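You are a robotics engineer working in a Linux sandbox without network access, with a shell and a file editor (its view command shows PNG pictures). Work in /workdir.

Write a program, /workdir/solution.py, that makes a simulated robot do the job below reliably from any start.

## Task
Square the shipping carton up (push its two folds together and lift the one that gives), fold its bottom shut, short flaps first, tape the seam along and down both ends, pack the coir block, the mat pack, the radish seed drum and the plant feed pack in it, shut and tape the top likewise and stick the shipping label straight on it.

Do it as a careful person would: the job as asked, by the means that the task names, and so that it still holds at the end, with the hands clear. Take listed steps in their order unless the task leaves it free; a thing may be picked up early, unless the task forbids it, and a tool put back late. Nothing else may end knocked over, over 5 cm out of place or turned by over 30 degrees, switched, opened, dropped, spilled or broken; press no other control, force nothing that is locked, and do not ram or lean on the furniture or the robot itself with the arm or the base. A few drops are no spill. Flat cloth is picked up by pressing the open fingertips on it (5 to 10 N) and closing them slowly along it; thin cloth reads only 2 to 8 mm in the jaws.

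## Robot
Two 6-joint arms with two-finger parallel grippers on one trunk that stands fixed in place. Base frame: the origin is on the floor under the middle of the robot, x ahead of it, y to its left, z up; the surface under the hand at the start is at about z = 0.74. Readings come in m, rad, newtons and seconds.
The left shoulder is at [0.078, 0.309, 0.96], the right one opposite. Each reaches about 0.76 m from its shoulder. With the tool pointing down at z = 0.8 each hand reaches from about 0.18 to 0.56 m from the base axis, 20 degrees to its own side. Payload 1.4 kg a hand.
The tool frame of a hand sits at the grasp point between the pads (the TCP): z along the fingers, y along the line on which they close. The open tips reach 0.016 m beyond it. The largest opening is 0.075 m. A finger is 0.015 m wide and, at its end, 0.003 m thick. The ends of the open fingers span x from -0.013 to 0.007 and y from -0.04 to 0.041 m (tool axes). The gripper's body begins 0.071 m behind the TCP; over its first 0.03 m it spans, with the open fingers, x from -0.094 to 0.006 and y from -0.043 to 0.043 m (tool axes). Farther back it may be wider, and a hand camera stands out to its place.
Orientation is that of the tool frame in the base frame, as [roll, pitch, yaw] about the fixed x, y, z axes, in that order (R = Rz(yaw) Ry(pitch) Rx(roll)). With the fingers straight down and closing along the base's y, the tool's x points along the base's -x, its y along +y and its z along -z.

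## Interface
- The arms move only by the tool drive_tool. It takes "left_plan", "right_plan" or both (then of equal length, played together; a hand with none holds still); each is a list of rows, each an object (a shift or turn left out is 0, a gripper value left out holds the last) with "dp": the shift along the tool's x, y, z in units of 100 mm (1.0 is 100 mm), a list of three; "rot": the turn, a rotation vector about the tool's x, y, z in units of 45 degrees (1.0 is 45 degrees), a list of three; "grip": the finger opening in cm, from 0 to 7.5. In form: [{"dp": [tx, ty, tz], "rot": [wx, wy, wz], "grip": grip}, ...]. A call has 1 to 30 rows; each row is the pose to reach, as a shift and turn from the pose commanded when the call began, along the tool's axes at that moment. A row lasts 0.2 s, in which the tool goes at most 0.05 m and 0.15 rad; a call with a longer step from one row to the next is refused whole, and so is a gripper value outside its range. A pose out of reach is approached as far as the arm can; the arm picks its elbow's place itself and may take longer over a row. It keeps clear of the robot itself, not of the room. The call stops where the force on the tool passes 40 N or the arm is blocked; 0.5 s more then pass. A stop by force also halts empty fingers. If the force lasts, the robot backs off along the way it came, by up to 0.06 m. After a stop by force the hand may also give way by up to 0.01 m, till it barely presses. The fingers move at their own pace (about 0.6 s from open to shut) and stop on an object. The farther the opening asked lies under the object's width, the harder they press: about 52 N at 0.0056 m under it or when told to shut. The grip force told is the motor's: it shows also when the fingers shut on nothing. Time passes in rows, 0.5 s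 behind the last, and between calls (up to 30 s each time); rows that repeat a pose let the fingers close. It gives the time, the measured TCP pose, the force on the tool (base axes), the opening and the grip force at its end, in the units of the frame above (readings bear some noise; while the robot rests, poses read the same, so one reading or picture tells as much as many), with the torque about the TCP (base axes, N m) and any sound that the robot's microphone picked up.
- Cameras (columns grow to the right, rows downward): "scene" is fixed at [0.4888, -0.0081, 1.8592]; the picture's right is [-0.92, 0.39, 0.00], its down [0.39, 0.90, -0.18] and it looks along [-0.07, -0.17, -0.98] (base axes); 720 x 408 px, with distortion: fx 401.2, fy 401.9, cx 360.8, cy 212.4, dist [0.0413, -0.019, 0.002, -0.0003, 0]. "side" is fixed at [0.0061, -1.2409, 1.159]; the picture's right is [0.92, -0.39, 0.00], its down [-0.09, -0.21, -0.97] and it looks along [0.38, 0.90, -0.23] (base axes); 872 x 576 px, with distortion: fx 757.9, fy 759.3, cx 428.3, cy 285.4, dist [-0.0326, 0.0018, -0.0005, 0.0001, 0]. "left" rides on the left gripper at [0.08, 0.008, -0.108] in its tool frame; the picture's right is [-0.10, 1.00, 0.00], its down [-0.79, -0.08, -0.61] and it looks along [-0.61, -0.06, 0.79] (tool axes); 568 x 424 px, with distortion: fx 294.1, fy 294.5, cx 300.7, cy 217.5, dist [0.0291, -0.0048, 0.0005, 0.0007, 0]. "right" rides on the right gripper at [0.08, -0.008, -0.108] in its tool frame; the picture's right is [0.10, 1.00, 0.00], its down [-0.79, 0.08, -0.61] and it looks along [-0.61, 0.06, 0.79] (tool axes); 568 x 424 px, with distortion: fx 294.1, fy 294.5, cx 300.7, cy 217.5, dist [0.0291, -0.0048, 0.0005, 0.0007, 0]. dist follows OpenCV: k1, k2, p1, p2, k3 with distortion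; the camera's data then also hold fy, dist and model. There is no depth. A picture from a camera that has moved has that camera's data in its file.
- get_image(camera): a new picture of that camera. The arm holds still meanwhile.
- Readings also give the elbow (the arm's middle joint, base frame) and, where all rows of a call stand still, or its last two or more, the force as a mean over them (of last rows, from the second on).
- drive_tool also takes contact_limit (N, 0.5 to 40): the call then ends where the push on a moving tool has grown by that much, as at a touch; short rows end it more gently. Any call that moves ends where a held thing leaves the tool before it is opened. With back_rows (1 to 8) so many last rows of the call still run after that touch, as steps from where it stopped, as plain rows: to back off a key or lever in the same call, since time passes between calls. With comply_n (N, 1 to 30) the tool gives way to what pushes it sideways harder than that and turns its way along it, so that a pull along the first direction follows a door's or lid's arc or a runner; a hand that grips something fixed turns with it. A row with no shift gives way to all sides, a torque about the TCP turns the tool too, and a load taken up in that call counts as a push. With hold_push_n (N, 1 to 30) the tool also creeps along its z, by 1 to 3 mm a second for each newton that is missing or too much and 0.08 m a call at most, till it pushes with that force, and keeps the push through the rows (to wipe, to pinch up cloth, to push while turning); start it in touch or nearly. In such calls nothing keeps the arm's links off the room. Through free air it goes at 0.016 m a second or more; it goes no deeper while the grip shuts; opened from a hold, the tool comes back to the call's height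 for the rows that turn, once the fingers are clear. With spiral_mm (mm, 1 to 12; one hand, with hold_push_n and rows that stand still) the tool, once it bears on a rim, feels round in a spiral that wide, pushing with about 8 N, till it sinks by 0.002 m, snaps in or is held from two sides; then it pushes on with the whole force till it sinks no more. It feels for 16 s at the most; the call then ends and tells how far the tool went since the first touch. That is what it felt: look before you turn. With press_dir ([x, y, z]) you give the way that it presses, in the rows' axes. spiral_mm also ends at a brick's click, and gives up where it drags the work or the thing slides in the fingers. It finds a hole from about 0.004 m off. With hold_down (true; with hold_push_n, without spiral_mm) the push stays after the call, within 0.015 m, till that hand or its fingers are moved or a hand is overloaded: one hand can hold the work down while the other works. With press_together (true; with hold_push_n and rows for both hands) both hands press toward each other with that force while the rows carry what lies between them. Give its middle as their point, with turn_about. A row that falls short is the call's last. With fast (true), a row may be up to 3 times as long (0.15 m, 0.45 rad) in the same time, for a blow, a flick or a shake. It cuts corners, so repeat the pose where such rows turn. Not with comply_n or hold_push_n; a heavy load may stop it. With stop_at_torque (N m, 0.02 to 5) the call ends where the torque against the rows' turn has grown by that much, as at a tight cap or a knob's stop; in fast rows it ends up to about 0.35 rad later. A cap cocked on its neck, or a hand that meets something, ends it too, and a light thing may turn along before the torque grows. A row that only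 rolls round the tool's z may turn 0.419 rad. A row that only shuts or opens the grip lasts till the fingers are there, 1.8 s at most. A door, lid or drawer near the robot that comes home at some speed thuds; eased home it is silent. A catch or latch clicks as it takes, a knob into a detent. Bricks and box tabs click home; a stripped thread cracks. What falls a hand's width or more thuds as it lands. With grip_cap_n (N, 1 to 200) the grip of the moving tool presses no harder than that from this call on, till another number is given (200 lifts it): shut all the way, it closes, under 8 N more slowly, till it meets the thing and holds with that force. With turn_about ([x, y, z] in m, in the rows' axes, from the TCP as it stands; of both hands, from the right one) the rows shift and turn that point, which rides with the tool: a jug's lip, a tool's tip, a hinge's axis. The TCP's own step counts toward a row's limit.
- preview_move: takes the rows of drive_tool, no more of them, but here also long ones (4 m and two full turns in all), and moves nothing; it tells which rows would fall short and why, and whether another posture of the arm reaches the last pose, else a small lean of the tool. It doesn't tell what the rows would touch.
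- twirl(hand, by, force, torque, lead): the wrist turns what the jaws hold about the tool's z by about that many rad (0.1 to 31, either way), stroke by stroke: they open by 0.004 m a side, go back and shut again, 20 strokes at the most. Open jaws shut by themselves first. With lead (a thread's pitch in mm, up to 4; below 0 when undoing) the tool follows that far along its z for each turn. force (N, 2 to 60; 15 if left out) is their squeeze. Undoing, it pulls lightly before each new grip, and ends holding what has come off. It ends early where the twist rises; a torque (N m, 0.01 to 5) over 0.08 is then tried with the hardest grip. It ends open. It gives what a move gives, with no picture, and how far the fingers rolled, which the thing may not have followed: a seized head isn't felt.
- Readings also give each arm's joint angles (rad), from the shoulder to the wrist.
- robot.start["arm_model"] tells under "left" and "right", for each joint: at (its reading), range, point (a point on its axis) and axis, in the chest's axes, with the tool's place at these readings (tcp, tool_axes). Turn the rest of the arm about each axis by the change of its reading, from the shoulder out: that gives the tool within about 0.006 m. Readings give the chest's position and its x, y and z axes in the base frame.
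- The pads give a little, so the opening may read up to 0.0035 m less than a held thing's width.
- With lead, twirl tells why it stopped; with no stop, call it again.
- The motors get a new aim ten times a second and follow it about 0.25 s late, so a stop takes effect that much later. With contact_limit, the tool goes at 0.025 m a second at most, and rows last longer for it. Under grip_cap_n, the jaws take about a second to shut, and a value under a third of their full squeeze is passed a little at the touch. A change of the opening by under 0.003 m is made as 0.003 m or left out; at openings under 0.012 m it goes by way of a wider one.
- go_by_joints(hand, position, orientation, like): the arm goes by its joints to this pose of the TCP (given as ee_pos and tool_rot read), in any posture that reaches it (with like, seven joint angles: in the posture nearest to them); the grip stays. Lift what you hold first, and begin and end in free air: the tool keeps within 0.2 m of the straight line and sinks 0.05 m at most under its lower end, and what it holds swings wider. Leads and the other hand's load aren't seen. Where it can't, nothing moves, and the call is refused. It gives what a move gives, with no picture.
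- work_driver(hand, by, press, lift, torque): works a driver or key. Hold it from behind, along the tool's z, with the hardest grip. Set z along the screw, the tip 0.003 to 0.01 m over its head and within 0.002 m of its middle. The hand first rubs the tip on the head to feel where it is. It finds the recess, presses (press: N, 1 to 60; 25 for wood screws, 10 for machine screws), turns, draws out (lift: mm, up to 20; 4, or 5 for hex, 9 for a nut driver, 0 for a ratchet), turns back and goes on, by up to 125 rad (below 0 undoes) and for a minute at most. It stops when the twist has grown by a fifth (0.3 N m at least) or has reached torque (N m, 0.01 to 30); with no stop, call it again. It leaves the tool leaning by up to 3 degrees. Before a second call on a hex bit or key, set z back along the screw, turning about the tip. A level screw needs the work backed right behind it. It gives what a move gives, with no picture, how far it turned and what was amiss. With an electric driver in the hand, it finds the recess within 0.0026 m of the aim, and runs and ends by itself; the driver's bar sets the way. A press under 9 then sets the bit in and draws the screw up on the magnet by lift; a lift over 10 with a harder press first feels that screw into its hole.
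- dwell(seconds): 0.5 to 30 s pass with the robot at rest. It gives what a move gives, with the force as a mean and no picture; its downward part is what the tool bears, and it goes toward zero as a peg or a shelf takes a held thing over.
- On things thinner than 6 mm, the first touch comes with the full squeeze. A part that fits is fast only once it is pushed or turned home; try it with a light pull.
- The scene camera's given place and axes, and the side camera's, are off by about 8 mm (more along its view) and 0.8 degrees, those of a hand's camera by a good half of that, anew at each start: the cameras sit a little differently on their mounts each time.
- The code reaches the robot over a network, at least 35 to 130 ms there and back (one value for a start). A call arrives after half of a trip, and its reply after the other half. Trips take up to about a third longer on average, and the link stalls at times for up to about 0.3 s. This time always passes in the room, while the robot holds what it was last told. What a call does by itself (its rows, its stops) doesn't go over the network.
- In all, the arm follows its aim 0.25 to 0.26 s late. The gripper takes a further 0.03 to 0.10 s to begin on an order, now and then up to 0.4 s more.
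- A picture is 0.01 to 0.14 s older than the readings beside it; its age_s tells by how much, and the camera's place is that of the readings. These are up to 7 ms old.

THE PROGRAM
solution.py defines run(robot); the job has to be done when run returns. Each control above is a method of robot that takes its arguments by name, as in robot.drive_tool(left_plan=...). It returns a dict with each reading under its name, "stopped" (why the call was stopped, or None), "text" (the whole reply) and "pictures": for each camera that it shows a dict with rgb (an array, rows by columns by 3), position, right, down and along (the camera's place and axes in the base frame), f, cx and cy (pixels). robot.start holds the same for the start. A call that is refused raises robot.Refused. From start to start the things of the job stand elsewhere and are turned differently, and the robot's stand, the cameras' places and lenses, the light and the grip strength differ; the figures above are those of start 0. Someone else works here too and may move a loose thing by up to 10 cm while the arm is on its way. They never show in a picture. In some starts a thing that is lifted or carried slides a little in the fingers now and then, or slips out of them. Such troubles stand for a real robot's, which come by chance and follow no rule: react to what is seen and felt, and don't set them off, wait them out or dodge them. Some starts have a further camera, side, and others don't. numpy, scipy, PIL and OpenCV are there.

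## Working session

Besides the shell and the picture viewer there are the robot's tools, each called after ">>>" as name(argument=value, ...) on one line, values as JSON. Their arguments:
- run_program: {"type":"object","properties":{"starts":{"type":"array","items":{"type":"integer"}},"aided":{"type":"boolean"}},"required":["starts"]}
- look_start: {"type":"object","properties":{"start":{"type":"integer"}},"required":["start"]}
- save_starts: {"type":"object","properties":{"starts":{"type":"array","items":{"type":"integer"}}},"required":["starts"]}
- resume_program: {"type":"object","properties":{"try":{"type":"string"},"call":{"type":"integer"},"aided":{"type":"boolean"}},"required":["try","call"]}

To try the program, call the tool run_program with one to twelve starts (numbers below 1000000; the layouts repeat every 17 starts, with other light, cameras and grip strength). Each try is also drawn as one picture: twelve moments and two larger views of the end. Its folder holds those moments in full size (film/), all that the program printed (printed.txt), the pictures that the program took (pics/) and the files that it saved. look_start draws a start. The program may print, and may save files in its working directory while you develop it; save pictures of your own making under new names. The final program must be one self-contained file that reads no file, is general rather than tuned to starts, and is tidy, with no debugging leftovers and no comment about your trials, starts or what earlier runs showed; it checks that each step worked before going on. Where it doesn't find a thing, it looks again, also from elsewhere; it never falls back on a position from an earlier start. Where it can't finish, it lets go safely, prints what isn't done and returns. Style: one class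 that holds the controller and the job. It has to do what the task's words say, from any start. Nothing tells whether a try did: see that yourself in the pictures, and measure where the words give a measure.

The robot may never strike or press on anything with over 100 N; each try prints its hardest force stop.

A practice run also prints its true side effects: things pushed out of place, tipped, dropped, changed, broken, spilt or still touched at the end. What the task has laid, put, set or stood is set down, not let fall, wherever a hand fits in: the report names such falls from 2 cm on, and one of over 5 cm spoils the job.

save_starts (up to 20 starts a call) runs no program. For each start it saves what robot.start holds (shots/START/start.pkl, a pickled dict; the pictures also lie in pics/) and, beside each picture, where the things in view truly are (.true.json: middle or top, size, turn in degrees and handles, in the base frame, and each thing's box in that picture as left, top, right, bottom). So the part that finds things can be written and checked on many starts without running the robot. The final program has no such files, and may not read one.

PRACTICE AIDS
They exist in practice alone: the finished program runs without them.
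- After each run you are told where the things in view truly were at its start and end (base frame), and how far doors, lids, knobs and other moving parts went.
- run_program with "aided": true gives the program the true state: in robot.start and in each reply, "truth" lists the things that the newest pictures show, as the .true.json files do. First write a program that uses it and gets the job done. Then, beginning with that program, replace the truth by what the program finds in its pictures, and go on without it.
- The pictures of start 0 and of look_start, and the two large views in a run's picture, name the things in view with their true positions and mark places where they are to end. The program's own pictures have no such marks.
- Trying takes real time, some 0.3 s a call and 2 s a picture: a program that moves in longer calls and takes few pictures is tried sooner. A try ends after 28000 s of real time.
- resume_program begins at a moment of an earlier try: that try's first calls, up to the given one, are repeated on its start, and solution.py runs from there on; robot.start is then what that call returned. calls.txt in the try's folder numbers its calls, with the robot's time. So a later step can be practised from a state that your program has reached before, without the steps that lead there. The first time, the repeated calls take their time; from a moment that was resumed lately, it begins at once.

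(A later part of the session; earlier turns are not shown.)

```bash
cd /workdir; cat > last <<'EOF'
#!/bin/bash
ls -d /workdir/runs/*${1:+start$1} | tail -1
EOF
chmod +x last; R=$(./last); cat $R/log.txt; ls $R/pics/*png | xargs -n1 basename | tr '\n' ' '
```

```text
  1 3.0 l [0.409, 0.134, 0.819] e [-1, 0, -1] [0, 0, 0] F [-9, 4, 1] gap 0.0
  1 3.0 r [0.394, -0.286, 0.817] e [-2, 0, -3] [0, 0, 1] F [1, -2, 4] gap 0.0
      box bbf=0 lbf=0 rbf=0 ltf=0 rtf=0 bw=178 lw=2 rw=2 [0.406, 0.003, 0.746] y-92 t0
  5 6.0 l [0.41, 0.136, 0.754] e [0, 2, 7] [0, 0, 0] F [-1, 0, 7] gap 0.0
  5 6.0 r [0.392, -0.285, 0.759] e [-4, 1, 12] [0, 1, 0] F [-3, -2, 12] gap 0.0
      box bbf=0 lbf=0 rbf=0 btf=0 ltf=0 rtf=0 bw=178 lw=2 rw=2 [0.406, 0.003, 0.746] y-92 t0
left dz 0.005
right dz 0.0003
  6 7.2 l [0.41, 0.136, 0.763] e [-1, 2, 3] [0, 0, 0] F [2, -2, -1] gap 0.0
  6 7.2 r [0.394, -0.284, 0.761] e [-2, 2, 1] [0, 1, 0] F [-3, -1, -3] gap 0.0
  7 9.2 l [0.409, 0.106, 0.76] e [0, 2, 2] [0, 0, 0] F [-8, 7, 2] gap 0.0
  7 9.2 r [0.398, -0.255, 0.76] e [1, 1, 1] [0, 0, 0] F [6, -2, 0] gap 0.0
  10 11.2 l [0.41, 0.096, 0.761] e [0, -8, 1] [-1, 0, 0] F [-4, 8, 2] gap 0.0
  10 11.2 r [0.397, -0.25, 0.76] e [0, 6, 1] [1, 0, 0] F [6, -4, -1] gap 0.0
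      box fbf=0 lbf=0 rbf=0 btf=0 ftf=0 ltf=0 bw=178 lw=2 rw=2 [0.406, 0.008, 0.746] y-92 t0
  14 12.8 l [0.41, 0.096, 0.761] e [0, -8, 2] [-1, 0, 0] F [0, 3, 3] gap 0.0
  14 12.8 r [0.392, -0.25, 0.767] e [-5, 2, -3] [0, 1, 0] F [7, -3, -3] gap 0.0
      box fbf=0 lbf=0 rbf=0 btf=0 ftf=0 ltf=0 bw=178 lw=2 rw=2 [0.405, 0.008, 0.748] y-93 t1
  15 14.4 l [0.41, 0.096, 0.761] e [0, -8, 2] [-1, 0, 0] F [-1, 5, 2] gap 0.0
  15 14.4 r [0.393, -0.249, 0.788] e [-3, -2, -3] [-1, 1, 0] F [7, -4, -2] gap 0.0
      box fbf=0 lbf=0 rbf=0 btf=0 ftf=0 ltf=0 bw=178 lw=2 rw=2 [0.405, 0.008, 0.754] y-93 t5
  17 16.7 l [0.41, 0.098, 0.761] e [0, -6, 2] [-1, 0, 1] F [-1, 4, 1] gap 0.0
  17 16.7 r [0.395, -0.243, 0.822] e [-1, -10, -3] [-2, 0, 0] F [8, -5, -1] gap 0.0
      box bbf=0 fbf=0 lbf=0 rbf=0 ftf=0 ltf=0 bw=178 lw=2 rw=2 [0.407, 0.01, 0.764] y-93 t10
  18 18.9 l [0.411, 0.105, 0.762] e [2, 2, 3] [1, 0, 1] F [0, 3, 2] gap 0.0
  18 18.9 r [0.397, -0.227, 0.856] e [0, -18, 0] [-4, 0, -1] F [7, -5, 0] gap 0.0
      box bbf=0 fbf=0 lbf=0 rbf=0 ftf=0 ltf=0 bw=178 lw=2 rw=2 [0.409, 0.02, 0.774] y-92 t16
  20 21.2 l [0.412, 0.113, 0.764] e [2, 9, 4] [2, 0, 1] F [0, 5, 2] gap 0.0
  20 21.2 r [0.39, -0.208, 0.878] e [-7, -31, -1] [-7, 2, -2] F [1, -8, -2] gap 0.0
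      box bbf=0 fbf=0 lbf=0 rbf=0 ftf=0 ltf=0 bw=178 lw=2 rw=2 [0.407, 0.033, 0.781] y-94 t19
  21 23.4 l [0.414, 0.123, 0.765] e [4, 20, 5] [4, -1, 0] F [1, 7, 1] gap 0.0
  21 23.4 r [0.384, -0.19, 0.891] e [-14, -50, -3] [-12, 3, -3] F [-6, -15, 1] gap 0.0
      box bbf=0 fbf=0 lbf=0 rbf=0 ftf=0 ltf=0 bw=177 lw=2 rw=2 [0.407, 0.046, 0.784] y-95 t21
  22 25.6 l [0.416, 0.135, 0.764] e [6, 31, 5] [7, -1, 0] F [2, 7, 4] gap 0.0
  22 25.6 r [0.381, -0.17, 0.904] e [-19, -69, 5] [-16, 5, -2] F [-6, -19, 3] gap 0.0
      box bbf=0 fbf=0 lbf=0 rbf=0 ftf=0 ltf=0 bw=177 lw=2 rw=2 [0.407, 0.061, 0.787] y-96 t23
  24 27.5 l [0.408, 0.141, 0.768] e [-2, 37, 9] [8, 1, 0] F [2, 7, 5] gap 0.0
  24 27.5 r [0.381, -0.152, 0.904] e [-20, -91, 11] [-15, 5, -1] F [-6, -19, 3] gap 0.0
    ! right hand out of reach, approached as far as the arm can : row 6 (row 6: the arm would meet the other arm; short by 0.007 m and 0.017 rad)
      box bbf=0 fbf=0 lbf=0 rbf=0 ftf=0 ltf=0 bw=178 lw=2 rw=2 [0.405, 0.079, 0.787] y-96 t23
  25 28.5 l [0.408, 0.141, 0.768] e [-2, 37, 9] [8, 1, 0] F [4, 8, 6] gap 0.0
  25 28.5 r [0.38, -0.152, 0.905] e [-21, -127, 26] [-11, 5, -1] F [-6, -20, 3] gap 0.0
    ! right hand out of reach, approached as far as the arm can : row 2 (row 2: the arm would meet the other arm; short by 0.008 m and 0.017 rad)
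  27 32.8 r [0.395, -0.237, 0.879] e [-1, -53, 0] [7, 0, -1] F [6, 4, 0] gap 0.0
      box fbf=0 lbf=0 rbf=0 ftf=0 ltf=0 bw=178 lw=2 rw=2 [0.401, 0.051, 0.746] y-94 t0
      box fbf=0 lbf=0 rbf=0 ftf=0 ltf=0 bw=178 lw=2 rw=2 [0.4, 0.051, 0.746] y-94 t0
real 59.966
000_left.png 000_right.png 000_scene.png 000_side.png 002_left.png 003_right.png 004_side.png 009_left.png 010_right.png 013_left.png 014_right.png 015_side.png 018_side.png 022_side.png 027_side.png 031_side.png 033_side.png 
```

```bash
cd /workdir; P=$(./last)/pics; ./mont.py v/a.png 3 500 $P/013_left.png $P/014_right.png $P/015_side.png $P/018_side.png $P/022_side.png $P/027_side.png
```

```text
(no output)
```

View /workdir/v/a.png

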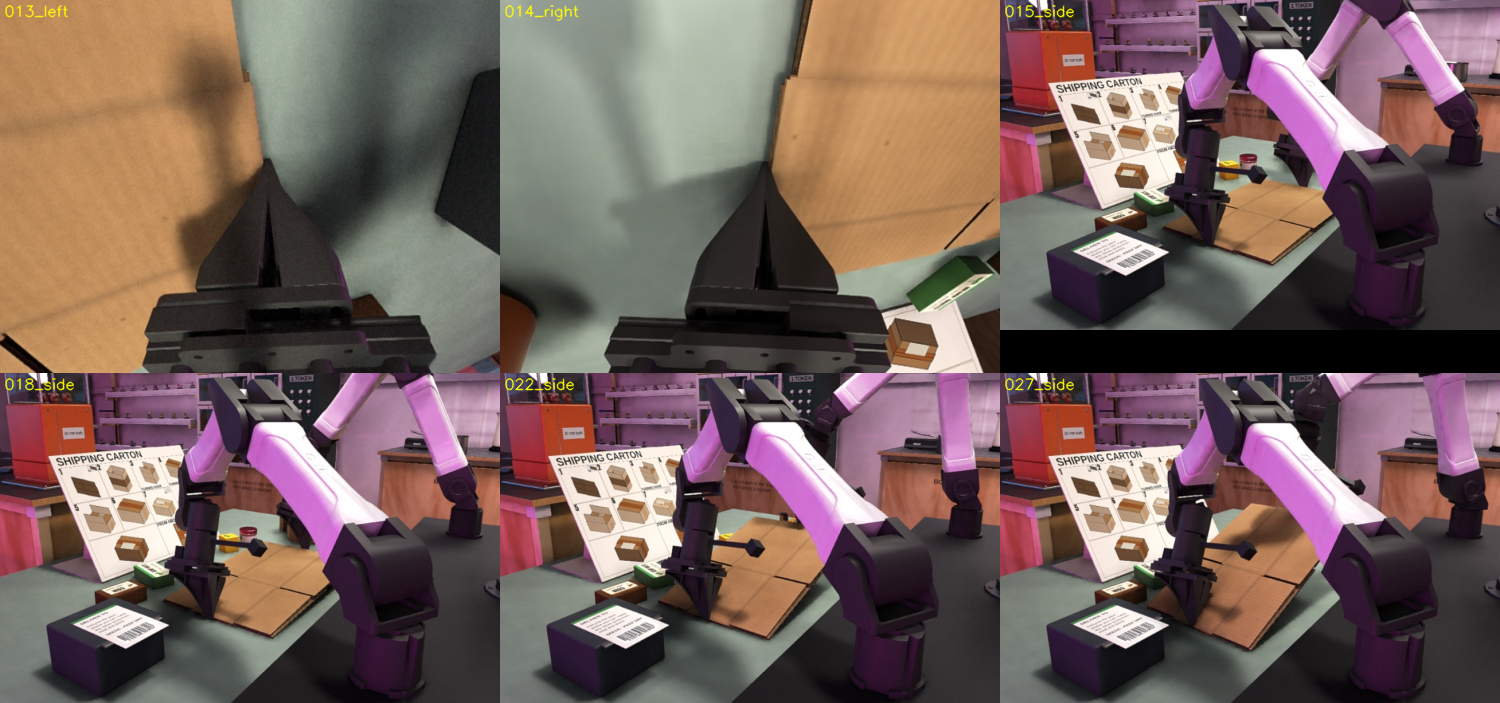

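```bash
cd /workdir; cat > e4.py <<'EOF'
def job(c):
    b=c.T['shipping carton']; O=A(*b['centre'][:2],b['foot_top_z'][0]); B=Rz((b['yaw']+90)*D); u=B@-Y; v=B@X
    P=lambda a,b,z:O+a*u+b*v+z*Z
    RL=B@Rx(-30*D)@DOWN; RR=B@Rx(-3*D)@DOWN
    tip=lambda p,R:p-R@[0,0,0.016]
    for h in SG: c.a[h].at=A(0,0,0.012)
    c.go(left=(tip(P(-0.135,0,0.04),RL),RL,0),right=(tip(P(0.285,0,0.04),RR),RR,0),joint=True)
    c.go(left=(tip(P(-0.135,0,-0.014),RL),RL),right=(tip(P(0.285,0,-0.012),RR),RR),v=0.04)
    for h in SG:
        p,R=c.true(h); dz=O[2]-(p+R@[0,0,0.016])[2]; c.a[h].cal[8]+=dz; log(h,'dz',dz)
    L=tip(P(-0.105,0,0),RL)
    c.go(left=(tip(P(-0.135,0,0),RL),RL),right=(tip(P(0.285,0,0),RR),RR),v=0.04)
    c.go(left=(L-0.003*Z,RL),right=(tip(P(0.258,0,-0.001),RR),RR),v=0.03)
    for F in (8,16,24):
        c.go(left=(L,RL,0,F*u-3*Z),right=(tip(P(0.258,0,0),RR),RR,0,-F*u),v=0.04)
        c.go(right=(tip(P(0.256,0,0.025),RR),RR,0,-F*u),v=0.02)
        if c.T['left wall']['now']>5: break
    c.pic('left','right','side')
    for th in (20,30,45,60,75,90,105):
        t=th*D; f=P(0.108+0.15*np.cos(t),0,0.15*np.sin(t)); R=B@Rx(-3*D)@Ry(-min(th,70)*0.45*D)@DOWN
        d=unit(P(-0.105,0,0)-f); k=max(3,F*8/th)
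        c.go(right=(f-0.006*R[:,2],R,0,d*k),left=(L,RL,0,k*u-3*Z),v=0.04)
        if th in(45,90,105): c.pic('side')
    c.rel('right',0.16*u,v=0.05); c.pic('side'); c.dwell(3); c.box(); c.dwell(5); c.box()
EOF
./mk 5 e4.py
```

```text
dry ok 18 37.6
```

>>> run_program(starts=[5], aided=true)

```text
start 5: the program ran to its end; ended at 49 s after 27 calls; force stops 0; side effects: none; picture: runs/007_start5/film.png
truly, at the start (base frame, m): shipping carton middle [0.406, 0.003, 0.746], turned -92.0 degrees; coir block middle [0.597, 0.152, 0.76], turned 82.0 degrees; shipping carton inside top [0.361, 0.005, 0.822], turned -92.0 degrees; mat pack middle [0.628, 0.032, 0.758], turned -19.0 degrees; radish seed drum middle [0.606, -0.323, 0.766], turned 131.0 degrees; plant feed pack middle [0.614, -0.239, 0.765], turned -28.0 degrees; shipping label middle [0.417, 0.313, 0.819], turned -92.0 degrees; green tape gun middle [0.447, -0.461, 0.773], turned 2.0 degrees; shipping carton left bottom flap middle [0.322, 0.037, 0.752], turned to 0.0 degrees (shut 90.0, open 0.0); shipping carton front bottom flap middle [0.317, 0.007, 0.746], turned to 0.0 degrees (shut 90.0, open 0.0); shipping carton left wall middle [0.407, 0.033, 0.752], turned to 2.0 degrees (shut 90.0, open 0.0); label feeder middle [0.443, 0.312, 0.781], turned -92.0 degrees; shipping carton left top flap middle [0.492, 0.03, 0.752], turned to 0.0 degrees (shut 90.0, open 0.0); shipping carton back bottom flap middle [0.311, -0.143, 0.755], turned to 0.0 degrees (shut 90.0, open 0.0); shipping carton front top flap middle [0.494, 0.0, 0.746], turned to 0.0 degrees (shut 90.0, open 0.0); shipping carton back wall middle [0.4, -0.147, 0.755], turned to 178.0 degrees (shut 90.0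, open 0.0)
truly, at the end (base frame, m): shipping carton middle [0.408, 0.003, 0.746], turned -95.0 degrees; coir block middle [0.597, 0.152, 0.76], turned 82.0 degrees; mat pack middle [0.628, 0.032, 0.758], turned -19.0 degrees; radish seed drum middle [0.606, -0.323, 0.766], turned 131.0 degrees; plant feed pack middle [0.614, -0.239, 0.765], turned -28.0 degrees; shipping label middle [0.417, 0.313, 0.819], turned -92.0 degrees; shipping carton left wall middle [0.414, 0.066, 0.81], turned to 55.0 degrees (shut 90.0, open 0.0); shipping carton left bottom flap middle [0.329, 0.074, 0.81], turned to -0.0 degrees (shut 90.0, open 0.0); shipping carton left top flap middle [0.498, 0.059, 0.81], turned to 0.7 degrees (shut 90.0, open 0.0); shipping carton right wall middle [0.396, -0.146, 0.808], turned to 55.0 degrees (shut 90.0, open 0.0); shipping carton back wall middle [0.401, -0.083, 0.872], turned to 125.0 degrees (shut 90.0, open 0.0); shipping carton front bottom flap middle [0.32, 0.011, 0.746], turned to 0.4 degrees (shut 90.0, open 0.0); shipping carton right top flap middle [0.48, -0.153, 0.808], turned to -0.0 degrees (shut 90.0, open 0.0); shipping carton right bottom flap middle [0.311, -0.139, 0.808], turned to -0.0 degrees (shut 90.0, open 0.0); shipping carton front top flap middle [0.497, -0.004, 0.746], turned to 0.0 degrees (shut 90.0, open 0.0); shipping carton back top flap middle [0.49, -0.09, 0.872], turned to 0.0 degrees (shut 90.0, open 0.0)
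truly, parts that move: shipping carton left bottom flap turns from 90 (shut) to 0 (open) degrees: 0 at the start, 0 to 0 on the way, -0 at the end; shipping carton front bottom flap turns from 90 (shut) to 0 (open) degrees: 0 at the start, 0 to 0.4 on the way, 0.4 at the end; shipping carton left wall turns from 90 (shut) to 0 (open) degrees: 2 at the start, 2 to 116.3 on the way, 55 at the end; shipping carton left top flap turns from 90 (shut) to 0 (open) degrees: 0 at the start, 0 to 0.7 on the way, 0.7 at the end; shipping carton back bottom flap turns from 90 (shut) to 0 (open) degrees: 0 at the start, 0 to 0 on the way, 0 at the end; shipping carton front top flap turns from 90 (shut) to 0 (open) degrees: 0 at the start, 0 to 0 on the way, 0 at the end; shipping carton back wall turns from 90 (shut) to 0 (open) degrees: 178 at the start, 63.7 to 178 on the way, 125 at the end; shipping carton right wall turns from 90 (shut) to 0 (open) degrees: 2 at the start, 2 to 116.3 on the way, 55 at the end
```

```bash
cd /workdir; R=$(./last); cat $R/log.txt; ls $R/pics/*png | xargs -n1 basename | tr '\n' ' '
```

```text
  1 3.1 l [0.409, 0.147, 0.797] e [-2, 1, -1] [0, 1, 0] F [0, -1, 3] gap 0.0
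  1 3.1 r [0.394, -0.283, 0.797] e [-2, -2, -3] [0, 0, 0] F [1, -2, 3] gap 0.0
      box bbf=0 lbf=0 rbf=0 ltf=0 rtf=0 bw=178 lw=2 rw=2 [0.406, 0.003, 0.746] y-92 t0
  2 5.5 l [0.408, 0.146, 0.759] e [-3, 0, 15] [-2, 1, 0] F [-3, 2, 10] gap 0.0
  2 5.5 r [0.394, -0.281, 0.76] e [-2, 0, 12] [0, 1, 0] F [0, -1, 11] gap 0.0
      box bbf=0 lbf=0 rbf=0 btf=0 ltf=0 rtf=0 bw=178 lw=2 rw=2 [0.406, 0.003, 0.746] y-92 t0
left dz -0.0013
right dz 0.0001
  3 6.9 l [0.407, 0.146, 0.762] e [-4, 0, 4] [-2, 1, 0] F [4, 0, -2] gap 0.0
  3 6.9 r [0.394, -0.281, 0.76] e [-2, -1, 0] [0, 0, 0] F [1, -1, -3] gap 0.0
  4 8.9 l [0.408, 0.14, 0.759] e [-2, 24, 4] [3, 2, 2] F [-3, 13, 11] gap 0.0
  4 8.9 r [0.394, -0.262, 0.76] e [-3, -8, 1] [-2, 0, 0] F [-7, -4, 2] gap 0.0
  5 10.9 l [0.408, 0.109, 0.764] e [-2, -7, 6] [1, 0, -1] F [-1, 7, 0] gap 0.0
  5 10.9 r [0.393, -0.25, 0.761] e [-4, 4, 1] [0, 1, 0] F [-4, -8, 0] gap 0.0
      box bbf=0 lbf=0 rbf=0 btf=0 ltf=0 rtf=0 bw=178 lw=2 rw=2 [0.407, 0.006, 0.746] y-92 t0
  6 13.1 r [0.395, -0.249, 0.783] e [-2, 3, -2] [0, 0, 0] F [-2, -7, -4] gap 0.0
      box bbf=0 lbf=0 rbf=0 btf=0 ltf=0 rtf=0 bw=178 lw=2 rw=2 [0.407, 0.006, 0.752] y-92 t4
  7 15.1 l [0.408, 0.108, 0.764] e [-1, -8, 6] [1, 0, -1] F [4, 12, 0] gap 0.0
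  7 15.1 r [0.395, -0.247, 0.76] e [-3, 7, 0] [1, 0, 1] F [-1, -12, 5] gap 0.0
      box bbf=0 lbf=0 rbf=0 btf=0 ltf=0 rtf=0 bw=178 lw=2 rw=2 [0.407, 0.008, 0.746] y-92 t0
  8 17.2 r [0.396, -0.246, 0.785] e [-2, 6, 0] [1, 0, 1] F [-2, -16, -4] gap 0.0
      box bbf=0 lbf=0 rbf=0 btf=0 ltf=0 rtf=0 bw=178 lw=2 rw=2 [0.408, 0.008, 0.753] y-92 t4
  9 19.2 l [0.409, 0.106, 0.765] e [0, -10, 7] [1, 0, -1] F [2, 20, 0] gap 0.0
  9 19.2 r [0.394, -0.244, 0.761] e [-3, 10, 1] [2, 0, 1] F [1, -21, 4] gap 0.0
      box bbf=0 lbf=0 rbf=0 btf=0 ltf=0 rtf=0 bw=178 lw=2 rw=2 [0.408, 0.009, 0.746] y-93 t0
  10 21.4 r [0.396, -0.24, 0.789] e [-2, 12, 4] [2, 0, 1] F [-2, -22, -2] gap 0.0
      box bbf=0 lbf=0 rbf=0 btf=0 ltf=0 rtf=0 bw=167 lw=13 rw=13 [0.408, 0.009, 0.746] y-92 t0
  14 24.3 l [0.409, 0.111, 0.763] e [-1, -5, 5] [1, 0, -1] F [1, 8, 0] gap 0.0
  14 24.3 r [0.393, -0.241, 0.798] e [-3, 5, -3] [1, 1, 0] F [7, -9, -1] gap 0.0
      box bbf=0 fbf=0 lbf=0 rbf=0 btf=0 ltf=0 bw=162 lw=17 rw=17 [0.408, 0.009, 0.746] y-93 t0
  15 25.9 l [0.409, 0.113, 0.763] e [-1, -3, 5] [1, 0, -1] F [1, 5, 0] gap 0.0
  15 25.9 r [0.393, -0.237, 0.822] e [-3, -3, -2] [0, 0, 0] F [7, -6, 0] gap 0.0
      box bbf=0 fbf=0 lbf=0 rbf=0 btf=0 ltf=0 bw=162 lw=17 rw=17 [0.409, 0.009, 0.753] y-93 t4
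  16 27.7 l [0.409, 0.114, 0.763] e [0, -2, 5] [1, 0, 0] F [2, 4, 0] gap 0.0
  16 27.7 r [0.396, -0.23, 0.855] e [-1, -19, -1] [-4, 0, -1] F [6, -8, 1] gap 0.0
      box bbf=0 fbf=0 lbf=0 rbf=0 btf=0 ltf=0 bw=162 lw=17 rw=17 [0.41, 0.01, 0.763] y-93 t10
  18 29.6 l [0.409, 0.114, 0.763] e [-1, -2, 5] [2, 0, -1] F [-1, 2, 1] gap 0.0
  18 29.6 r [0.397, -0.183, 0.88] e [0, -3, 1] [-1, 0, 0] F [5, -2, 2] gap 0.0
      box bbf=0 fbf=0 lbf=0 rbf=0 btf=0 ltf=0 bw=121 lw=58 rw=58 [0.41, 0.008, 0.746] y-93 t0
  19 31.6 l [0.409, 0.114, 0.763] e [-1, -2, 5] [2, 0, -1] F [-1, 3, 0] gap 0.0
  19 31.6 r [0.399, -0.141, 0.899] e [2, 3, 5] [1, -1, 0] F [-2, -6, -1] gap 0.0
      box bbf=0 fbf=0 lbf=0 rbf=0 btf=0 ltf=0 bw=102 lw=77 rw=77 [0.41, 0.007, 0.747] y-93 t1
  20 33.6 l [0.409, 0.114, 0.763] e [-1, -2, 5] [2, 0, -1] F [-2, 3, 0] gap 0.0
  20 33.6 r [0.395, -0.108, 0.895] e [-4, -3, -4] [-1, 1, 0] F [-4, -10, -1] gap 0.0
      box bbf=0 fbf=0 lbf=0 rbf=0 btf=0 ltf=0 bw=88 lw=91 rw=91 [0.407, 0.007, 0.747] y-94 t1
  22 35.7 l [0.411, 0.117, 0.763] e [1, 1, 5] [2, 0, 0] F [0, 4, 0] gap 0.0
  22 35.7 r [0.393, -0.08, 0.886] e [-7, -14, -8] [-3, 2, 0] F [-6, -9, -1] gap 0.0
      box bbf=0 lbf=0 rbf=0 btf=0 ltf=0 rtf=0 bw=63 lw=116 rw=116 [0.402, -0.02, 0.751] y-96 t3
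  24 40.2 r [0.395, -0.225, 0.895] e [0, 1, 1] [0, 0, 0] F [6, 2, 2] gap 0.0
      box fbf=0 lbf=0 rbf=0 ftf=0 ltf=0 rtf=0 bw=125 lw=55 rw=55 [0.408, 0.003, 0.746] y-95 t0
real 59.2029
000_left.png 000_right.png 000_scene.png 000_side.png 014_left.png 015_right.png 016_side.png 021_side.png 026_side.png 029_side.png 031_side.png 
```

```bash
cd /workdir
cat > rs <<'EOF'
#!/usr/bin/env python3
import sys,pickle,glob
d=glob.glob(f'/workdir/runs/{sys.argv[1]}*')[0]; n=int(sys.argv[2])
S=pickle.load(open(d+'/snaps.pkl','rb')); k=max(x for x in S if x<=n)
open('/workdir/st.py','w').write(f'STATE={S[k]!r}\nCALL={n}\n'); print(d,k)
EOF
chmod +x rs; python3 - <<'EOF'
s=open('ctl.py').read()
s=s.replace("""    c=C2(robot)
""","""    if 'STATE' in globals() and type(robot).__name__=='Fake':
        for h,x in pickle.loads(STATE)[1].items(): robot.setp(h,*x)
        robot.start=robot.st
    c=C2(robot)
    if 'STATE' in globals():
        st=pickle.loads(STATE); c.cmd=st[1]; c.n+=CALL
        for h in SG: vars(c.a[h]).update(st[0][h])
""")
open('ctl.py','w').write(s)
EOF
cat > e5.py <<'EOF'
def job(c):
    tip=lambda p,R:p-R@[0,0,0.016]
    def fr():
        b=c.T['shipping carton']; O=A(*b['centre'][:2],0.744); B=Rz((b['yaw']+90)*D); u=B@-Y; v=B@X
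        return B,u,v,lambda a,b,z:O+a*u+b*v+z*Z
    c.pic('side','scene','left'); B,u,v,P=fr()
    for k in range(4): c.rel('right',0.02*u+0.008*Z,v=0.05)
    c.dwell(2); c.box()
    # back bottom flap: push down from above with the left hand
    c.rel('left',0.2*Z-0.03*u-0.05*v)
    B,u,v,P=fr(); th=c.T['left wall']['now']*D; uc=0.15*np.cos(th)-0.02; H=0.15*np.sin(th)+0.003
    R=B@Ry(-25*D)@DOWN
    c.go(left=(tip(P(uc,-0.11,H+0.04),R),R))
    for z in (0.0,-0.015,-0.03):
        c.go(left=(tip(P(uc,-0.11,H+z),R),R),v=0.05); c.rel('left',0.04*Z)
    c.go(left=(tip(P(uc,-0.10,H-0.04),R),R),v=0.05)
    R=B@Ry(-55*D)@DOWN
    c.go(left=(tip(P(uc,-0.05,H-0.05),R),R),v=0.05); c.pic('side')
    c.rel('left',-0.08*v); c.pic('side')
EOF
./rs 007 20; ./mk 5 st.py e5.py
```

```text
/workdir/runs/007_start5 20
dry ok 15 24.9
```

>>> resume_program(try="runs/007_start5", call=20, aided=true)

```text
start 5: the program ran to its end; ended at 57 s after 21 calls; force stops 0; side effects: none; picture: runs/008_start5/film.png
truly, at the start (base frame, m): shipping carton middle [0.406, 0.003, 0.746], turned -92.0 degrees; coir block middle [0.597, 0.152, 0.76], turned 82.0 degrees; shipping carton inside top [0.361, 0.005, 0.822], turned -92.0 degrees; mat pack middle [0.628, 0.032, 0.758], turned -19.0 degrees; radish seed drum middle [0.606, -0.323, 0.766], turned 131.0 degrees; plant feed pack middle [0.614, -0.239, 0.765], turned -28.0 degrees; shipping label middle [0.417, 0.313, 0.819], turned -92.0 degrees; green tape gun middle [0.447, -0.461, 0.773], turned 2.0 degrees; shipping carton left bottom flap middle [0.322, 0.037, 0.752], turned to 0.0 degrees (shut 90.0, open 0.0); shipping carton front bottom flap middle [0.317, 0.007, 0.746], turned to 0.0 degrees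 (shut 90.0, open 0.0); shipping carton left wall middle [0.407, 0.033, 0.752], turned to 2.0 degrees (shut 90.0, open 0.0); label feeder middle [0.443, 0.312, 0.781], turned -92.0 degrees; shipping carton left top flap middle [0.492, 0.03, 0.752], turned to 0.0 degrees (shut 90.0, open 0.0); shipping carton back bottom flap middle [0.311, -0.143, 0.755], turned to 0.0 degrees (shut 90.0, open 0.0); shipping carton front top flap middle [0.494, 0.0, 0.746], turned to 0.0 degrees (shut 90.0, open 0.0); shipping carton back wall middle [0.4, -0.147, 0.755], turned to 178.0 degrees (shut 90.0, open 0.0)
truly, at the end (base frame, m): shipping carton middle [0.414, 0.004, 0.746], turned -94.0 degrees; coir block middle [0.597, 0.152, 0.76], turned 82.0 degrees; shipping carton inside top [0.37, 0.008, 0.822], turned -94.0 degrees; mat pack middle [0.628, 0.032, 0.758], turned -19.0 degrees; radish seed drum middle [0.606, -0.323, 0.766], turned 131.0 degrees; plant feed pack middle [0.614, -0.239, 0.765], turned -28.0 degrees; shipping label middle [0.417, 0.313, 0.819], turned -92.0 degrees; shipping carton back bottom flap middle [0.316, -0.123, 0.817], turned to 0.1 degrees (shut 90.0, open 0.0); shipping carton back wall middle [0.405, -0.129, 0.817], turned to 153.3 degrees (shut 90.0, open 0.0); shipping carton right bottom flap middle [0.318, -0.162, 0.78], turned to -0.0 degrees (shut 90.0, open 0.0); shipping carton front bottom flap middle [0.326, 0.011, 0.746], turned to 0.3 degrees (shut 90.0, open 0.0); shipping carton left bottom flap middle [0.332, 0.049, 0.783], turned to 0.0 degrees (shut 90.0, open 0.0); shipping carton right wall middle [0.402, -0.168, 0.78], turned to 26.7 degrees (shut 90.0, open 0.0); shipping carton back top flap middle [0.494, -0.135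, 0.817], turned to 0.0 degrees (shut 90.0, open 0.0); shipping carton left wall middle [0.417, 0.043, 0.783], turned to 26.7 degrees (shut 90.0, open 0.0); shipping carton left top flap middle [0.502, 0.037, 0.783], turned to 0.7 degrees (shut 90.0, open 0.0)
truly, parts that move: shipping carton left bottom flap turns from 90 (shut) to 0 (open) degrees: 0 at the start, 0 to 0 on the way, 0 at the end; shipping carton front bottom flap turns from 90 (shut) to 0 (open) degrees: 0 at the start, 0 to 0.4 on the way, 0.3 at the end; shipping carton left wall turns from 90 (shut) to 0 (open) degrees: 2 at the start, 2 to 91.9 on the way, 26.7 at the end; shipping carton left top flap turns from 90 (shut) to 0 (open) degrees: 0 at the start, 0 to 0.7 on the way, 0.7 at the end; shipping carton back bottom flap turns from 90 (shut) to 0 (open) degrees: 0 at the start, 0 to 0.1 on the way, 0.1 at the end; shipping carton front top flap turns from 90 (shut) to 0 (open) degrees: 0 at the start, 0 to 0.2 on the way, 0.2 at the end; shipping carton back wall turns from 90 (shut) to 0 (open) degrees: 178 at the start, 88.1 to 178 on the way, 153.3 at the end; shipping carton right wall turns from 90 (shut) to 0 (open) degrees: 2 at the start, 2 to 91.9 on the way, 26.7 at the end
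```

```bash
cd /workdir; R=$(./last); cat $R/log.txt; ls $R/pics/*png | xargs -n1 basename | tr '\n' ' '; head -30 $R/calls.txt | tail -12
```

```text
  24 35.5 r [0.394, -0.129, 0.906] e [-3, -4, -1] [-1, 1, 0] F [6, 4, 1] gap 0.0
      box bbf=0 fbf=0 lbf=0 rbf=0 btf=0 ltf=0 rtf=0 bw=99 lw=80 rw=80 [0.406, 0.007, 0.753] y-95 t3
  25 36.8 r [0.393, -0.147, 0.914] e [-3, -3, -1] [-1, 0, 0] F [6, 4, 0] gap 0.0
      box bbf=0 fbf=0 lbf=0 rbf=0 ftf=0 ltf=0 rtf=0 bw=110 lw=69 rw=69 [0.407, 0.007, 0.759] y-95 t7
  26 38.2 r [0.393, -0.165, 0.923] e [-2, -1, 0] [0, 0, 0] F [6, 5, 0] gap 0.0
      box bbf=0 fbf=0 lbf=0 rbf=0 btf=0 ftf=0 ltf=0 bw=144 lw=35 rw=35 [0.409, 0.002, 0.746] y-93 t0
  27 39.6 r [0.392, -0.184, 0.932] e [-1, 0, 1] [0, 0, 0] F [6, 4, 1] gap 0.0
  29 44.6 l [0.362, 0.15, 0.955] e [0, 1, -3] [0, 0, 0] F [0, 0, -3] gap 0.0
      box bbf=0 lbf=0 rbf=0 btf=0 ltf=0 rtf=0 bw=144 lw=35 rw=35 [0.409, 0.002, 0.746] y-93 t0
  30 47.4 l [0.289, -0.078, 0.887] e [2, 16, -1] [-1, 3, -1] F [3, -6, 1] gap 0.0
    ! stopped : stopped in row 11 (right hand): the arm was blocked; the commanded pose is now the measured one
    ! left hand out of reach, approached as far as the arm can : row 11 (row 11: the arm would meet the other arm; short by 0.009 m and 0.017 rad)
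    ! the left forearm leant on something, up to 10 N : 
    ! stops so far : 1
    ! stopped in row 11 (right hand) : the arm was blocked; the commanded pose is now the measured one
      box bbf=0 fbf=0 lbf=0 rbf=0 btf=0 ltf=0 rtf=0 bw=144 lw=35 rw=35 [0.409, 0.002, 0.746] y-93 t0
  31 48.8 l [0.285, -0.092, 0.867] e [-2, 2, 19] [-2, 2, -2] F [1, 0, 4] gap 0.0
    ! left hand out of reach, approached as far as the arm can : row 4 (row 4: the arm would meet the other arm; short by 0.009 m and 0.017 rad)
    ! stops so far : 1
  32 49.8 l [0.284, -0.089, 0.872] e [-3, 5, -16] [-1, 2, -2] F [1, 2, -3] gap 0.0
    ! left hand out of reach, approached as far as the arm can : row 2 (row 2: the arm would meet the other arm; short by 0.023 m and 0.0 rad)
    ! stops so far : 1
  33 50.8 l [0.285, -0.09, 0.87] e [-2, 5, 38] [-1, 2, -2] F [0, 1, 3] gap 0.0
    ! left hand out of reach, approached as far as the arm can : row 2 (row 2: the arm would meet the other arm; short by 0.015 m and 0.017 rad)
    ! stops so far : 1
  34 51.6 l [0.285, -0.09, 0.877] e [-2, 4, 4] [-1, 2, -2] F [-2, 8, -3] gap 0.0
    ! left hand out of reach, approached as far as the arm can : row 1 (row 1: the arm would meet the other arm; short by 0.008 m and 0.0 rad)
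    ! stops so far : 1
  35 52.4 l [0.285, -0.09, 0.874] e [-2, 4, 56] [-1, 2, -2] F [0, 0, 3] gap 0.0
    ! left hand out of reach, approached as far as the arm can : row 1 (row 1: the arm would meet the other arm; short by 0.003 m and 0.0 rad)
    ! stops so far : 1
  36 53.2 l [0.285, -0.09, 0.876] e [-2, 5, 18] [-1, 2, -2] F [-3, 8, -3] gap 0.0
    ! left hand out of reach, approached as far as the arm can : row 1 (row 1: the arm would meet the other arm; short by 0.014 m and 0.017 rad)
    ! stops so far : 1
  37 54.0 l [0.285, -0.089, 0.875] e [-12, 6, 67] [-1, 2, -2] F [-2, 3, 3] gap 0.0
    ! left hand out of reach, approached as far as the arm can : row 1 (row 1: the arm would meet the other arm; short by 0.006 m and 0.0 rad)
    ! stops so far : 1
  38 55.5 l [0.313, -0.09, 0.847] e [-27, 7, 55] [2, 9, -1] F [1, -5, -1] gap 0.0
    ! left hand out of reach, approached as far as the arm can : row 5 (row 5: the arm would meet the robot's body; short by 0.003 m and 0.017 rad)
    ! stops so far : 1
      box bbf=0 fbf=0 lbf=0 rbf=0 btf=0 ftf=0 rtf=0 bw=153 lw=26 rw=26 [0.414, 0.004, 0.746] y-94 t0
  40 57.2 l [0.245, -0.094, 0.874] e [-16, -1, 81] [0, 7, -1] F [2, -7, -1] gap 0.0
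    ! stops so far : 1
      box bbf=0 fbf=0 lbf=0 rbf=0 btf=0 rtf=0 bw=153 lw=26 rw=26 [0.414, 0.004, 0.746] y-94 t0
real 23.3218
027_side.png 028_scene.png 029_left.png 048_side.png 050_side.png 19 31.6 s drive_tool
20 33.6 s drive_tool
21 33.7 s get_image
22 33.8 s get_image
23 33.9 s get_image
24 35.5 s drive_tool
25 36.8 s drive_tool
26 38.2 s drive_tool
27 39.6 s drive_tool
28 42.2 s dwell
29 44.6 s drive_tool
30 47.4 s drive_tool
```

```bash
cd /workdir; python3 - <<'EOF'
s=open('ctl.py').read()
s=s.replace("""        s.snap()
        return r""","""        s.snap()
        if r['stopped'] or any('out of reach' in k for k in r): raise Exception('fell short')
        return r""")
s=s.replace("""    finally: c.save()""","""    except Exception as e:
        if type(robot).__name__=='Fake': raise
        import traceback; log(traceback.format_exc()[-600:]); c.pic('side','scene')
    finally: c.save()""")
open('ctl.py','w').write(s)
EOF
cat > e5.py <<'EOF'
def job(c):
    tip=lambda p,R:p-R@[0,0,0.016]
    def fr():
        b=c.T['shipping carton']; O=A(*b['centre'][:2],0.744); B=Rz((b['yaw']+90)*D); u=B@-Y; v=B@X
        return B,u,v,lambda a,b,z:O+a*u+b*v+z*Z
    c.pic('scene'); B,u,v,P=fr()
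    def arc(th,ft,fr):
        t=th*D; e=np.cos(t)*u+np.sin(t)*Z; n=-np.sin(t)*u+np.cos(t)*Z
        R=B@Rx(10*D)@Ry(-30*D)@DOWN
        return (tip(P(0.105,0,0.003)+0.135*e-0.004*n,R),R,0,ft*n-fr*e)
    RL=B@Rx(-55*D)@DOWN
    c.go(left=(tip(P(-0.108,0,0.002),RL),RL,0,3*u-2*Z))
    c.go(right=[arc(105,4,2),arc(118,4,3)],v=0.04); c.pic('side')
    c.rel('left',-0.05*u+0.005*Z,v=0.05)
    RL=B@Rx(-20*D)@DOWN
    c.go(left=(P(-0.28,-0.05,0.17),RL))
    B,u,v,P=fr()
    for th in (130,145,160): c.go(right=arc(th,4,2),v=0.04)
    c.pic('side')
    for th in (145,130,115,100): c.go(right=arc(th,0,0),v=0.04)
    c.rel('right',0.04*u+0.02*Z,v=0.04); c.rel('right',0.04*u,v=0.04)
    c.dwell(5); c.pic('side'); c.box()
EOF
./mk 5 st.py e5.py
```

```text
dry ok 13 24.3
```

>>> resume_program(try="runs/007_start5", call=20, aided=true)

```text
start 5: the program ran to its end; ended at 40 s after 7 calls; force stops 0; side effects: order right is still touched; order label feed is still touched; order left is still touched; picture: runs/009_start5/film.png
truly, at the start (base frame, m): shipping carton middle [0.406, 0.003, 0.746], turned -92.0 degrees; coir block middle [0.597, 0.152, 0.76], turned 82.0 degrees; shipping carton inside top [0.361, 0.005, 0.822], turned -92.0 degrees; mat pack middle [0.628, 0.032, 0.758], turned -19.0 degrees; radish seed drum middle [0.606, -0.323, 0.766], turned 131.0 degrees; plant feed pack middle [0.614, -0.239, 0.765], turned -28.0 degrees; shipping label middle [0.417, 0.313, 0.819], turned -92.0 degrees; green tape gun middle [0.447, -0.461, 0.773], turned 2.0 degrees; shipping carton left bottom flap middle [0.322, 0.037, 0.752], turned to 0.0 degrees (shut 90.0, open 0.0); shipping carton front bottom flap middle [0.317, 0.007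, 0.746], turned to 0.0 degrees (shut 90.0, open 0.0); shipping carton left wall middle [0.407, 0.033, 0.752], turned to 2.0 degrees (shut 90.0, open 0.0); label feeder middle [0.443, 0.312, 0.781], turned -92.0 degrees; shipping carton left top flap middle [0.492, 0.03, 0.752], turned to 0.0 degrees (shut 90.0, open 0.0); shipping carton back bottom flap middle [0.311, -0.143, 0.755], turned to 0.0 degrees (shut 90.0, open 0.0); shipping carton front top flap middle [0.494, 0.0, 0.746], turned to 0.0 degrees (shut 90.0, open 0.0); shipping carton back wall middle [0.4, -0.147, 0.755], turned to 178.0 degrees (shut 90.0, open 0.0)
truly, at the end (base frame, m): shipping carton middle [0.4, 0.011, 0.753], turned -99.0 degrees; coir block middle [0.597, 0.152, 0.76], turned 82.0 degrees; shipping carton inside top [0.356, 0.013, 0.83], turned -99.0 degrees; mat pack middle [0.628, 0.032, 0.758], turned -19.0 degrees; radish seed drum middle [0.606, -0.323, 0.766], turned 131.0 degrees; plant feed pack middle [0.614, -0.239, 0.765], turned -28.0 degrees; shipping label middle [0.417, 0.314, 0.819], turned -92.0 degrees; shipping carton right wall middle [0.389, -0.057, 0.814], turned to 123.6 degrees (shut 90.0, open 0.0); shipping carton left wall middle [0.424, 0.153, 0.826], turned to 123.6 degrees (shut 90.0, open 0.0); shipping carton right bottom flap middle [0.305, -0.043, 0.814], turned to -0.0 degrees (shut 90.0, open 0.0); shipping carton left bottom flap middle [0.34, 0.167, 0.826], turned to -0.0 degrees (shut 90.0, open 0.0); shipping carton left top flap middle [0.507, 0.139, 0.827], turned to 0.7 degrees (shut 90.0, open 0.0); shipping carton right top flap middle [0.473, -0.071, 0.814], turned to -0.0 degrees (shut 90.0, open 0.0); shipping carton back wall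 middle [0.412, 0.084, 0.887], turned to 56.4 degrees (shut 90.0, open 0.0); shipping carton front bottom flap middle [0.313, 0.026, 0.753], turned to 0.6 degrees (shut 90.0, open 0.0); shipping carton back bottom flap middle [0.325, 0.099, 0.887], turned to 0.0 degrees (shut 90.0, open 0.0)
truly, parts that move: shipping carton left bottom flap turns from 90 (shut) to 0 (open) degrees: 0 at the start, 0 to 0 on the way, -0 at the end; shipping carton front bottom flap turns from 90 (shut) to 0 (open) degrees: 0 at the start, 0 to 0.6 on the way, 0.6 at the end; shipping carton left wall turns from 90 (shut) to 0 (open) degrees: 2 at the start, 2 to 123.7 on the way, 123.6 at the end; shipping carton left top flap turns from 90 (shut) to 0 (open) degrees: 0 at the start, 0 to 0.7 on the way, 0.7 at the end; shipping carton back bottom flap turns from 90 (shut) to 0 (open) degrees: 0 at the start, 0 to 0 on the way, 0 at the end; shipping carton front top flap turns from 90 (shut) to 0 (open) degrees: 0 at the start, 0 to 0 on the way, 0 at the end; shipping carton back wall turns from 90 (shut) to 0 (open) degrees: 178 at the start, 56.3 to 178 on the way, 56.4 at the end; shipping carton right wall turns from 90 (shut) to 0 (open) degrees: 91.9 at the start, 91.9 to 123.7 on the way, 123.6 at the end
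```

```bash
cd /workdir; R=$(./last); cat $R/log.txt; ls $R/pics/*png | xargs -n1 basename | tr '\n' ' '
```

```text
  22 35.5 l [0.409, 0.128, 0.757] e [-6, 0, 2] [2, 1, -1] F [-10, 0, 6] gap 0.0
    ! the left wrist leant on something, up to 9 N : 
      box bbf=0 fbf=0 lbf=0 rbf=0 btf=0 ltf=0 rtf=0 bw=87 lw=93 rw=93 [0.407, 0.009, 0.748] y-95 t1
  23 38.1 r [0.387, -0.048, 0.867] e [-9, -8, -15] [-2, 2, 0] F [-6, -9, 1] gap 0.0
    ! the left wrist leant on something, up to 8 N : 
      box bbf=0 fbf=0 lbf=0 rbf=0 ftf=0 ltf=0 rtf=0 bw=56 lw=123 rw=123 [0.4, 0.006, 0.751] y-99 t3
  25 39.8 l [0.41, 0.131, 0.766] e [-9, -47, 6] [-1, 0, -4] F [4, 2, 3] gap 0.0
    ! stopped : stopped in row 6 (left hand): the arm was blocked (hand on something outside); the commanded pose is now the measured one
    ! the left wrist leant on something, up to 17 N : 
    ! stops so far : 1
    ! stopped in row 6 (left hand) : the arm was blocked (hand on something outside); the commanded pose is now the measured one
      box bbf=0 fbf=0 lbf=0 rbf=0 ltf=0 rtf=0 bw=56 lw=123 rw=123 [0.4, 0.011, 0.753] y-99 t4
^^^^^^^^^^^^^^
  File "solution.py", line 214, in rel
    p,R=s.pose(h); return s.go(**{h:(p+d,R,g,push)},**kw)
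                          ~~~~^^^^^^^^^^^^^^^^^^^^^^^^^^^
  File "solution.py", line 182, in go
    return s.rows({h:[at(h,u) for u in list(U)+[n]*hold] for h in P},**kw)
           ~~~~~~^^^^^^^^^^^^^^^^^^^^^^^^^^^^^^^^^^^^^^^^^^^^^^^^^^^^^^^^^
  File "solution.py", line 202, in rows
    if r['stopped'] or any('out of reach' in k for k in r): raise Exception('fell short')
                                                            ^^^^^^^^^^^^^^^^^^^^^^^^^^^^^
Exception: fell short

real 13.9616
028_scene.png 031_side.png 034_side.png 035_scene.png 
```

```bash
cd /workdir; sed -i 's/log(traceback.format_exc()\[-600:\])/log("EXC",repr(e),[f.lineno for f in traceback.extract_tb(e.__traceback__)])/' ctl.py
python3 - <<'EOF'
s=open('e5.py').read()
s=s.replace("Rx(-55*D)","Rx(-38*D)").replace("c.rel('left',-0.05*u+0.005*Z,v=0.05)","c.rel('left',-0.07*u+0.06*Z,v=0.05)").replace("arc(118,4,3)],v=0.04); c.pic('side')","arc(113,3,3)],v=0.04)").replace("0.135*e","0.142*e")
open('e5.py','w').write(s)
EOF
./mk 5 st.py e5.py; for g in egl osmesa; do MUJOCO_GL=$g python3 -c "
import mujoco
m=mujoco.MjModel.from_xml_string('<mujoco><worldbody><geom size=\"1\"/></worldbody></mujoco>')
r=mujoco.Renderer(m); print('ok')" 2>&1 | tail -1; done
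```

```text
dry ok 13 25.1
AttributeError: 'NoneType' object has no attribute 'eglQueryString'
AttributeError: 'NoneType' object has no attribute 'glGetError'
```

>>> resume_program(try="runs/007_start5", call=20, aided=true)

```text
start 5: the program ran to its end; ended at 68 s after 17 calls; force stops 0; side effects: none; picture: runs/010_start5/film.png
truly, at the start (base frame, m): shipping carton middle [0.406, 0.003, 0.746], turned -92.0 degrees; coir block middle [0.597, 0.152, 0.76], turned 82.0 degrees; shipping carton inside top [0.361, 0.005, 0.822], turned -92.0 degrees; mat pack middle [0.628, 0.032, 0.758], turned -19.0 degrees; radish seed drum middle [0.606, -0.323, 0.766], turned 131.0 degrees; plant feed pack middle [0.614, -0.239, 0.765], turned -28.0 degrees; shipping label middle [0.417, 0.313, 0.819], turned -92.0 degrees; green tape gun middle [0.447, -0.461, 0.773], turned 2.0 degrees; shipping carton left bottom flap middle [0.322, 0.037, 0.752], turned to 0.0 degrees (shut 90.0, open 0.0); shipping carton front bottom flap middle [0.317, 0.007, 0.746], turned to 0.0 degrees (shut 90.0, open 0.0); shipping carton left wall middle [0.407, 0.033, 0.752], turned to 2.0 degrees (shut 90.0, open 0.0); label feeder middle [0.443, 0.312, 0.781], turned -92.0 degrees; shipping carton left top flap middle [0.492, 0.03, 0.752], turned to 0.0 degrees (shut 90.0, open 0.0); shipping carton back bottom flap middle [0.311, -0.143, 0.755], turned to 0.0 degrees (shut 90.0, open 0.0); shipping carton front top flap middle [0.494, 0.0, 0.746], turned to 0.0 degrees (shut 90.0, open 0.0); shipping carton back wall middle [0.4, -0.147, 0.755], turned to 178.0 degrees (shut 90.0, open 0.0)
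truly, at the end (base frame, m): shipping carton middle [0.426, 0.13, 0.746], turned -98.0 degrees; coir block middle [0.597, 0.152, 0.76], turned 82.0 degrees; shipping carton inside top [0.382, 0.136, 0.822], turned -98.0 degrees; mat pack middle [0.628, 0.032, 0.758], turned -19.0 degrees; radish seed drum middle [0.606, -0.323, 0.766], turned 131.0 degrees; plant feed pack middle [0.614, -0.239, 0.765], turned -28.0 degrees; shipping label middle [0.417, 0.313, 0.819], turned -92.0 degrees; shipping carton left bottom flap middle [0.355, 0.235, 0.822], turned to 1.4 degrees (shut 90.0, open 0.0); shipping carton left wall middle [0.439, 0.224, 0.822], turned to 81.2 degrees (shut 90.0, open 0.0); label feeder middle [0.443, 0.312, 0.781], turned -92.0 degrees; shipping carton right wall middle [0.409, 0.013, 0.822], turned to 81.2 degrees (shut 90.0, open 0.0); shipping carton right bottom flap middle [0.325, 0.025, 0.821], turned to 0.0 degrees (shut 90.0, open 0.0); shipping carton back bottom flap middle [0.335, 0.12, 0.898], turned to -0.4 degrees (shut 90.0, open 0.0); shipping carton back wall middle [0.422, 0.107, 0.898], turned to 98.8 degrees (shut 90.0, open 0.0); shipping carton left top flap middle [0.523, 0.212, 0.822], turned to 0.7 degrees (shut 90.0, open 0.0); shipping carton right top flap middle [0.493, 0.001, 0.821], turned to -0.0 degrees (shut 90.0, open 0.0)
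truly, parts that move: shipping carton left bottom flap turns from 90 (shut) to 0 (open) degrees: 0 at the start, 0 to 5.6 on the way, 1.4 at the end; shipping carton front bottom flap turns from 90 (shut) to 0 (open) degrees: 0 at the start, 0 to 0.4 on the way, 0.4 at the end; shipping carton left wall turns from 90 (shut) to 0 (open) degrees: 2 at the start, 2 to 135 on the way, 81.2 at the end; shipping carton left top flap turns from 90 (shut) to 0 (open) degrees: 0 at the start, 0 to 0.7 on the way, 0.7 at the end; shipping carton back bottom flap turns from 90 (shut) to 0 (open) degrees: 0 at the start, -0.8 to 0 on the way, -0.4 at the end; shipping carton front top flap turns from 90 (shut) to 0 (open) degrees: 0 at the start, 0 to 0 on the way, 0 at the end; shipping carton back wall turns from 90 (shut) to 0 (open) degrees: 178 at the start, 45 to 178 on the way, 98.8 at the end; shipping carton right wall turns from 90 (shut) to 0 (open) degrees: 91.9 at the start, 81.2 to 135 on the way, 81.2 at the end
```

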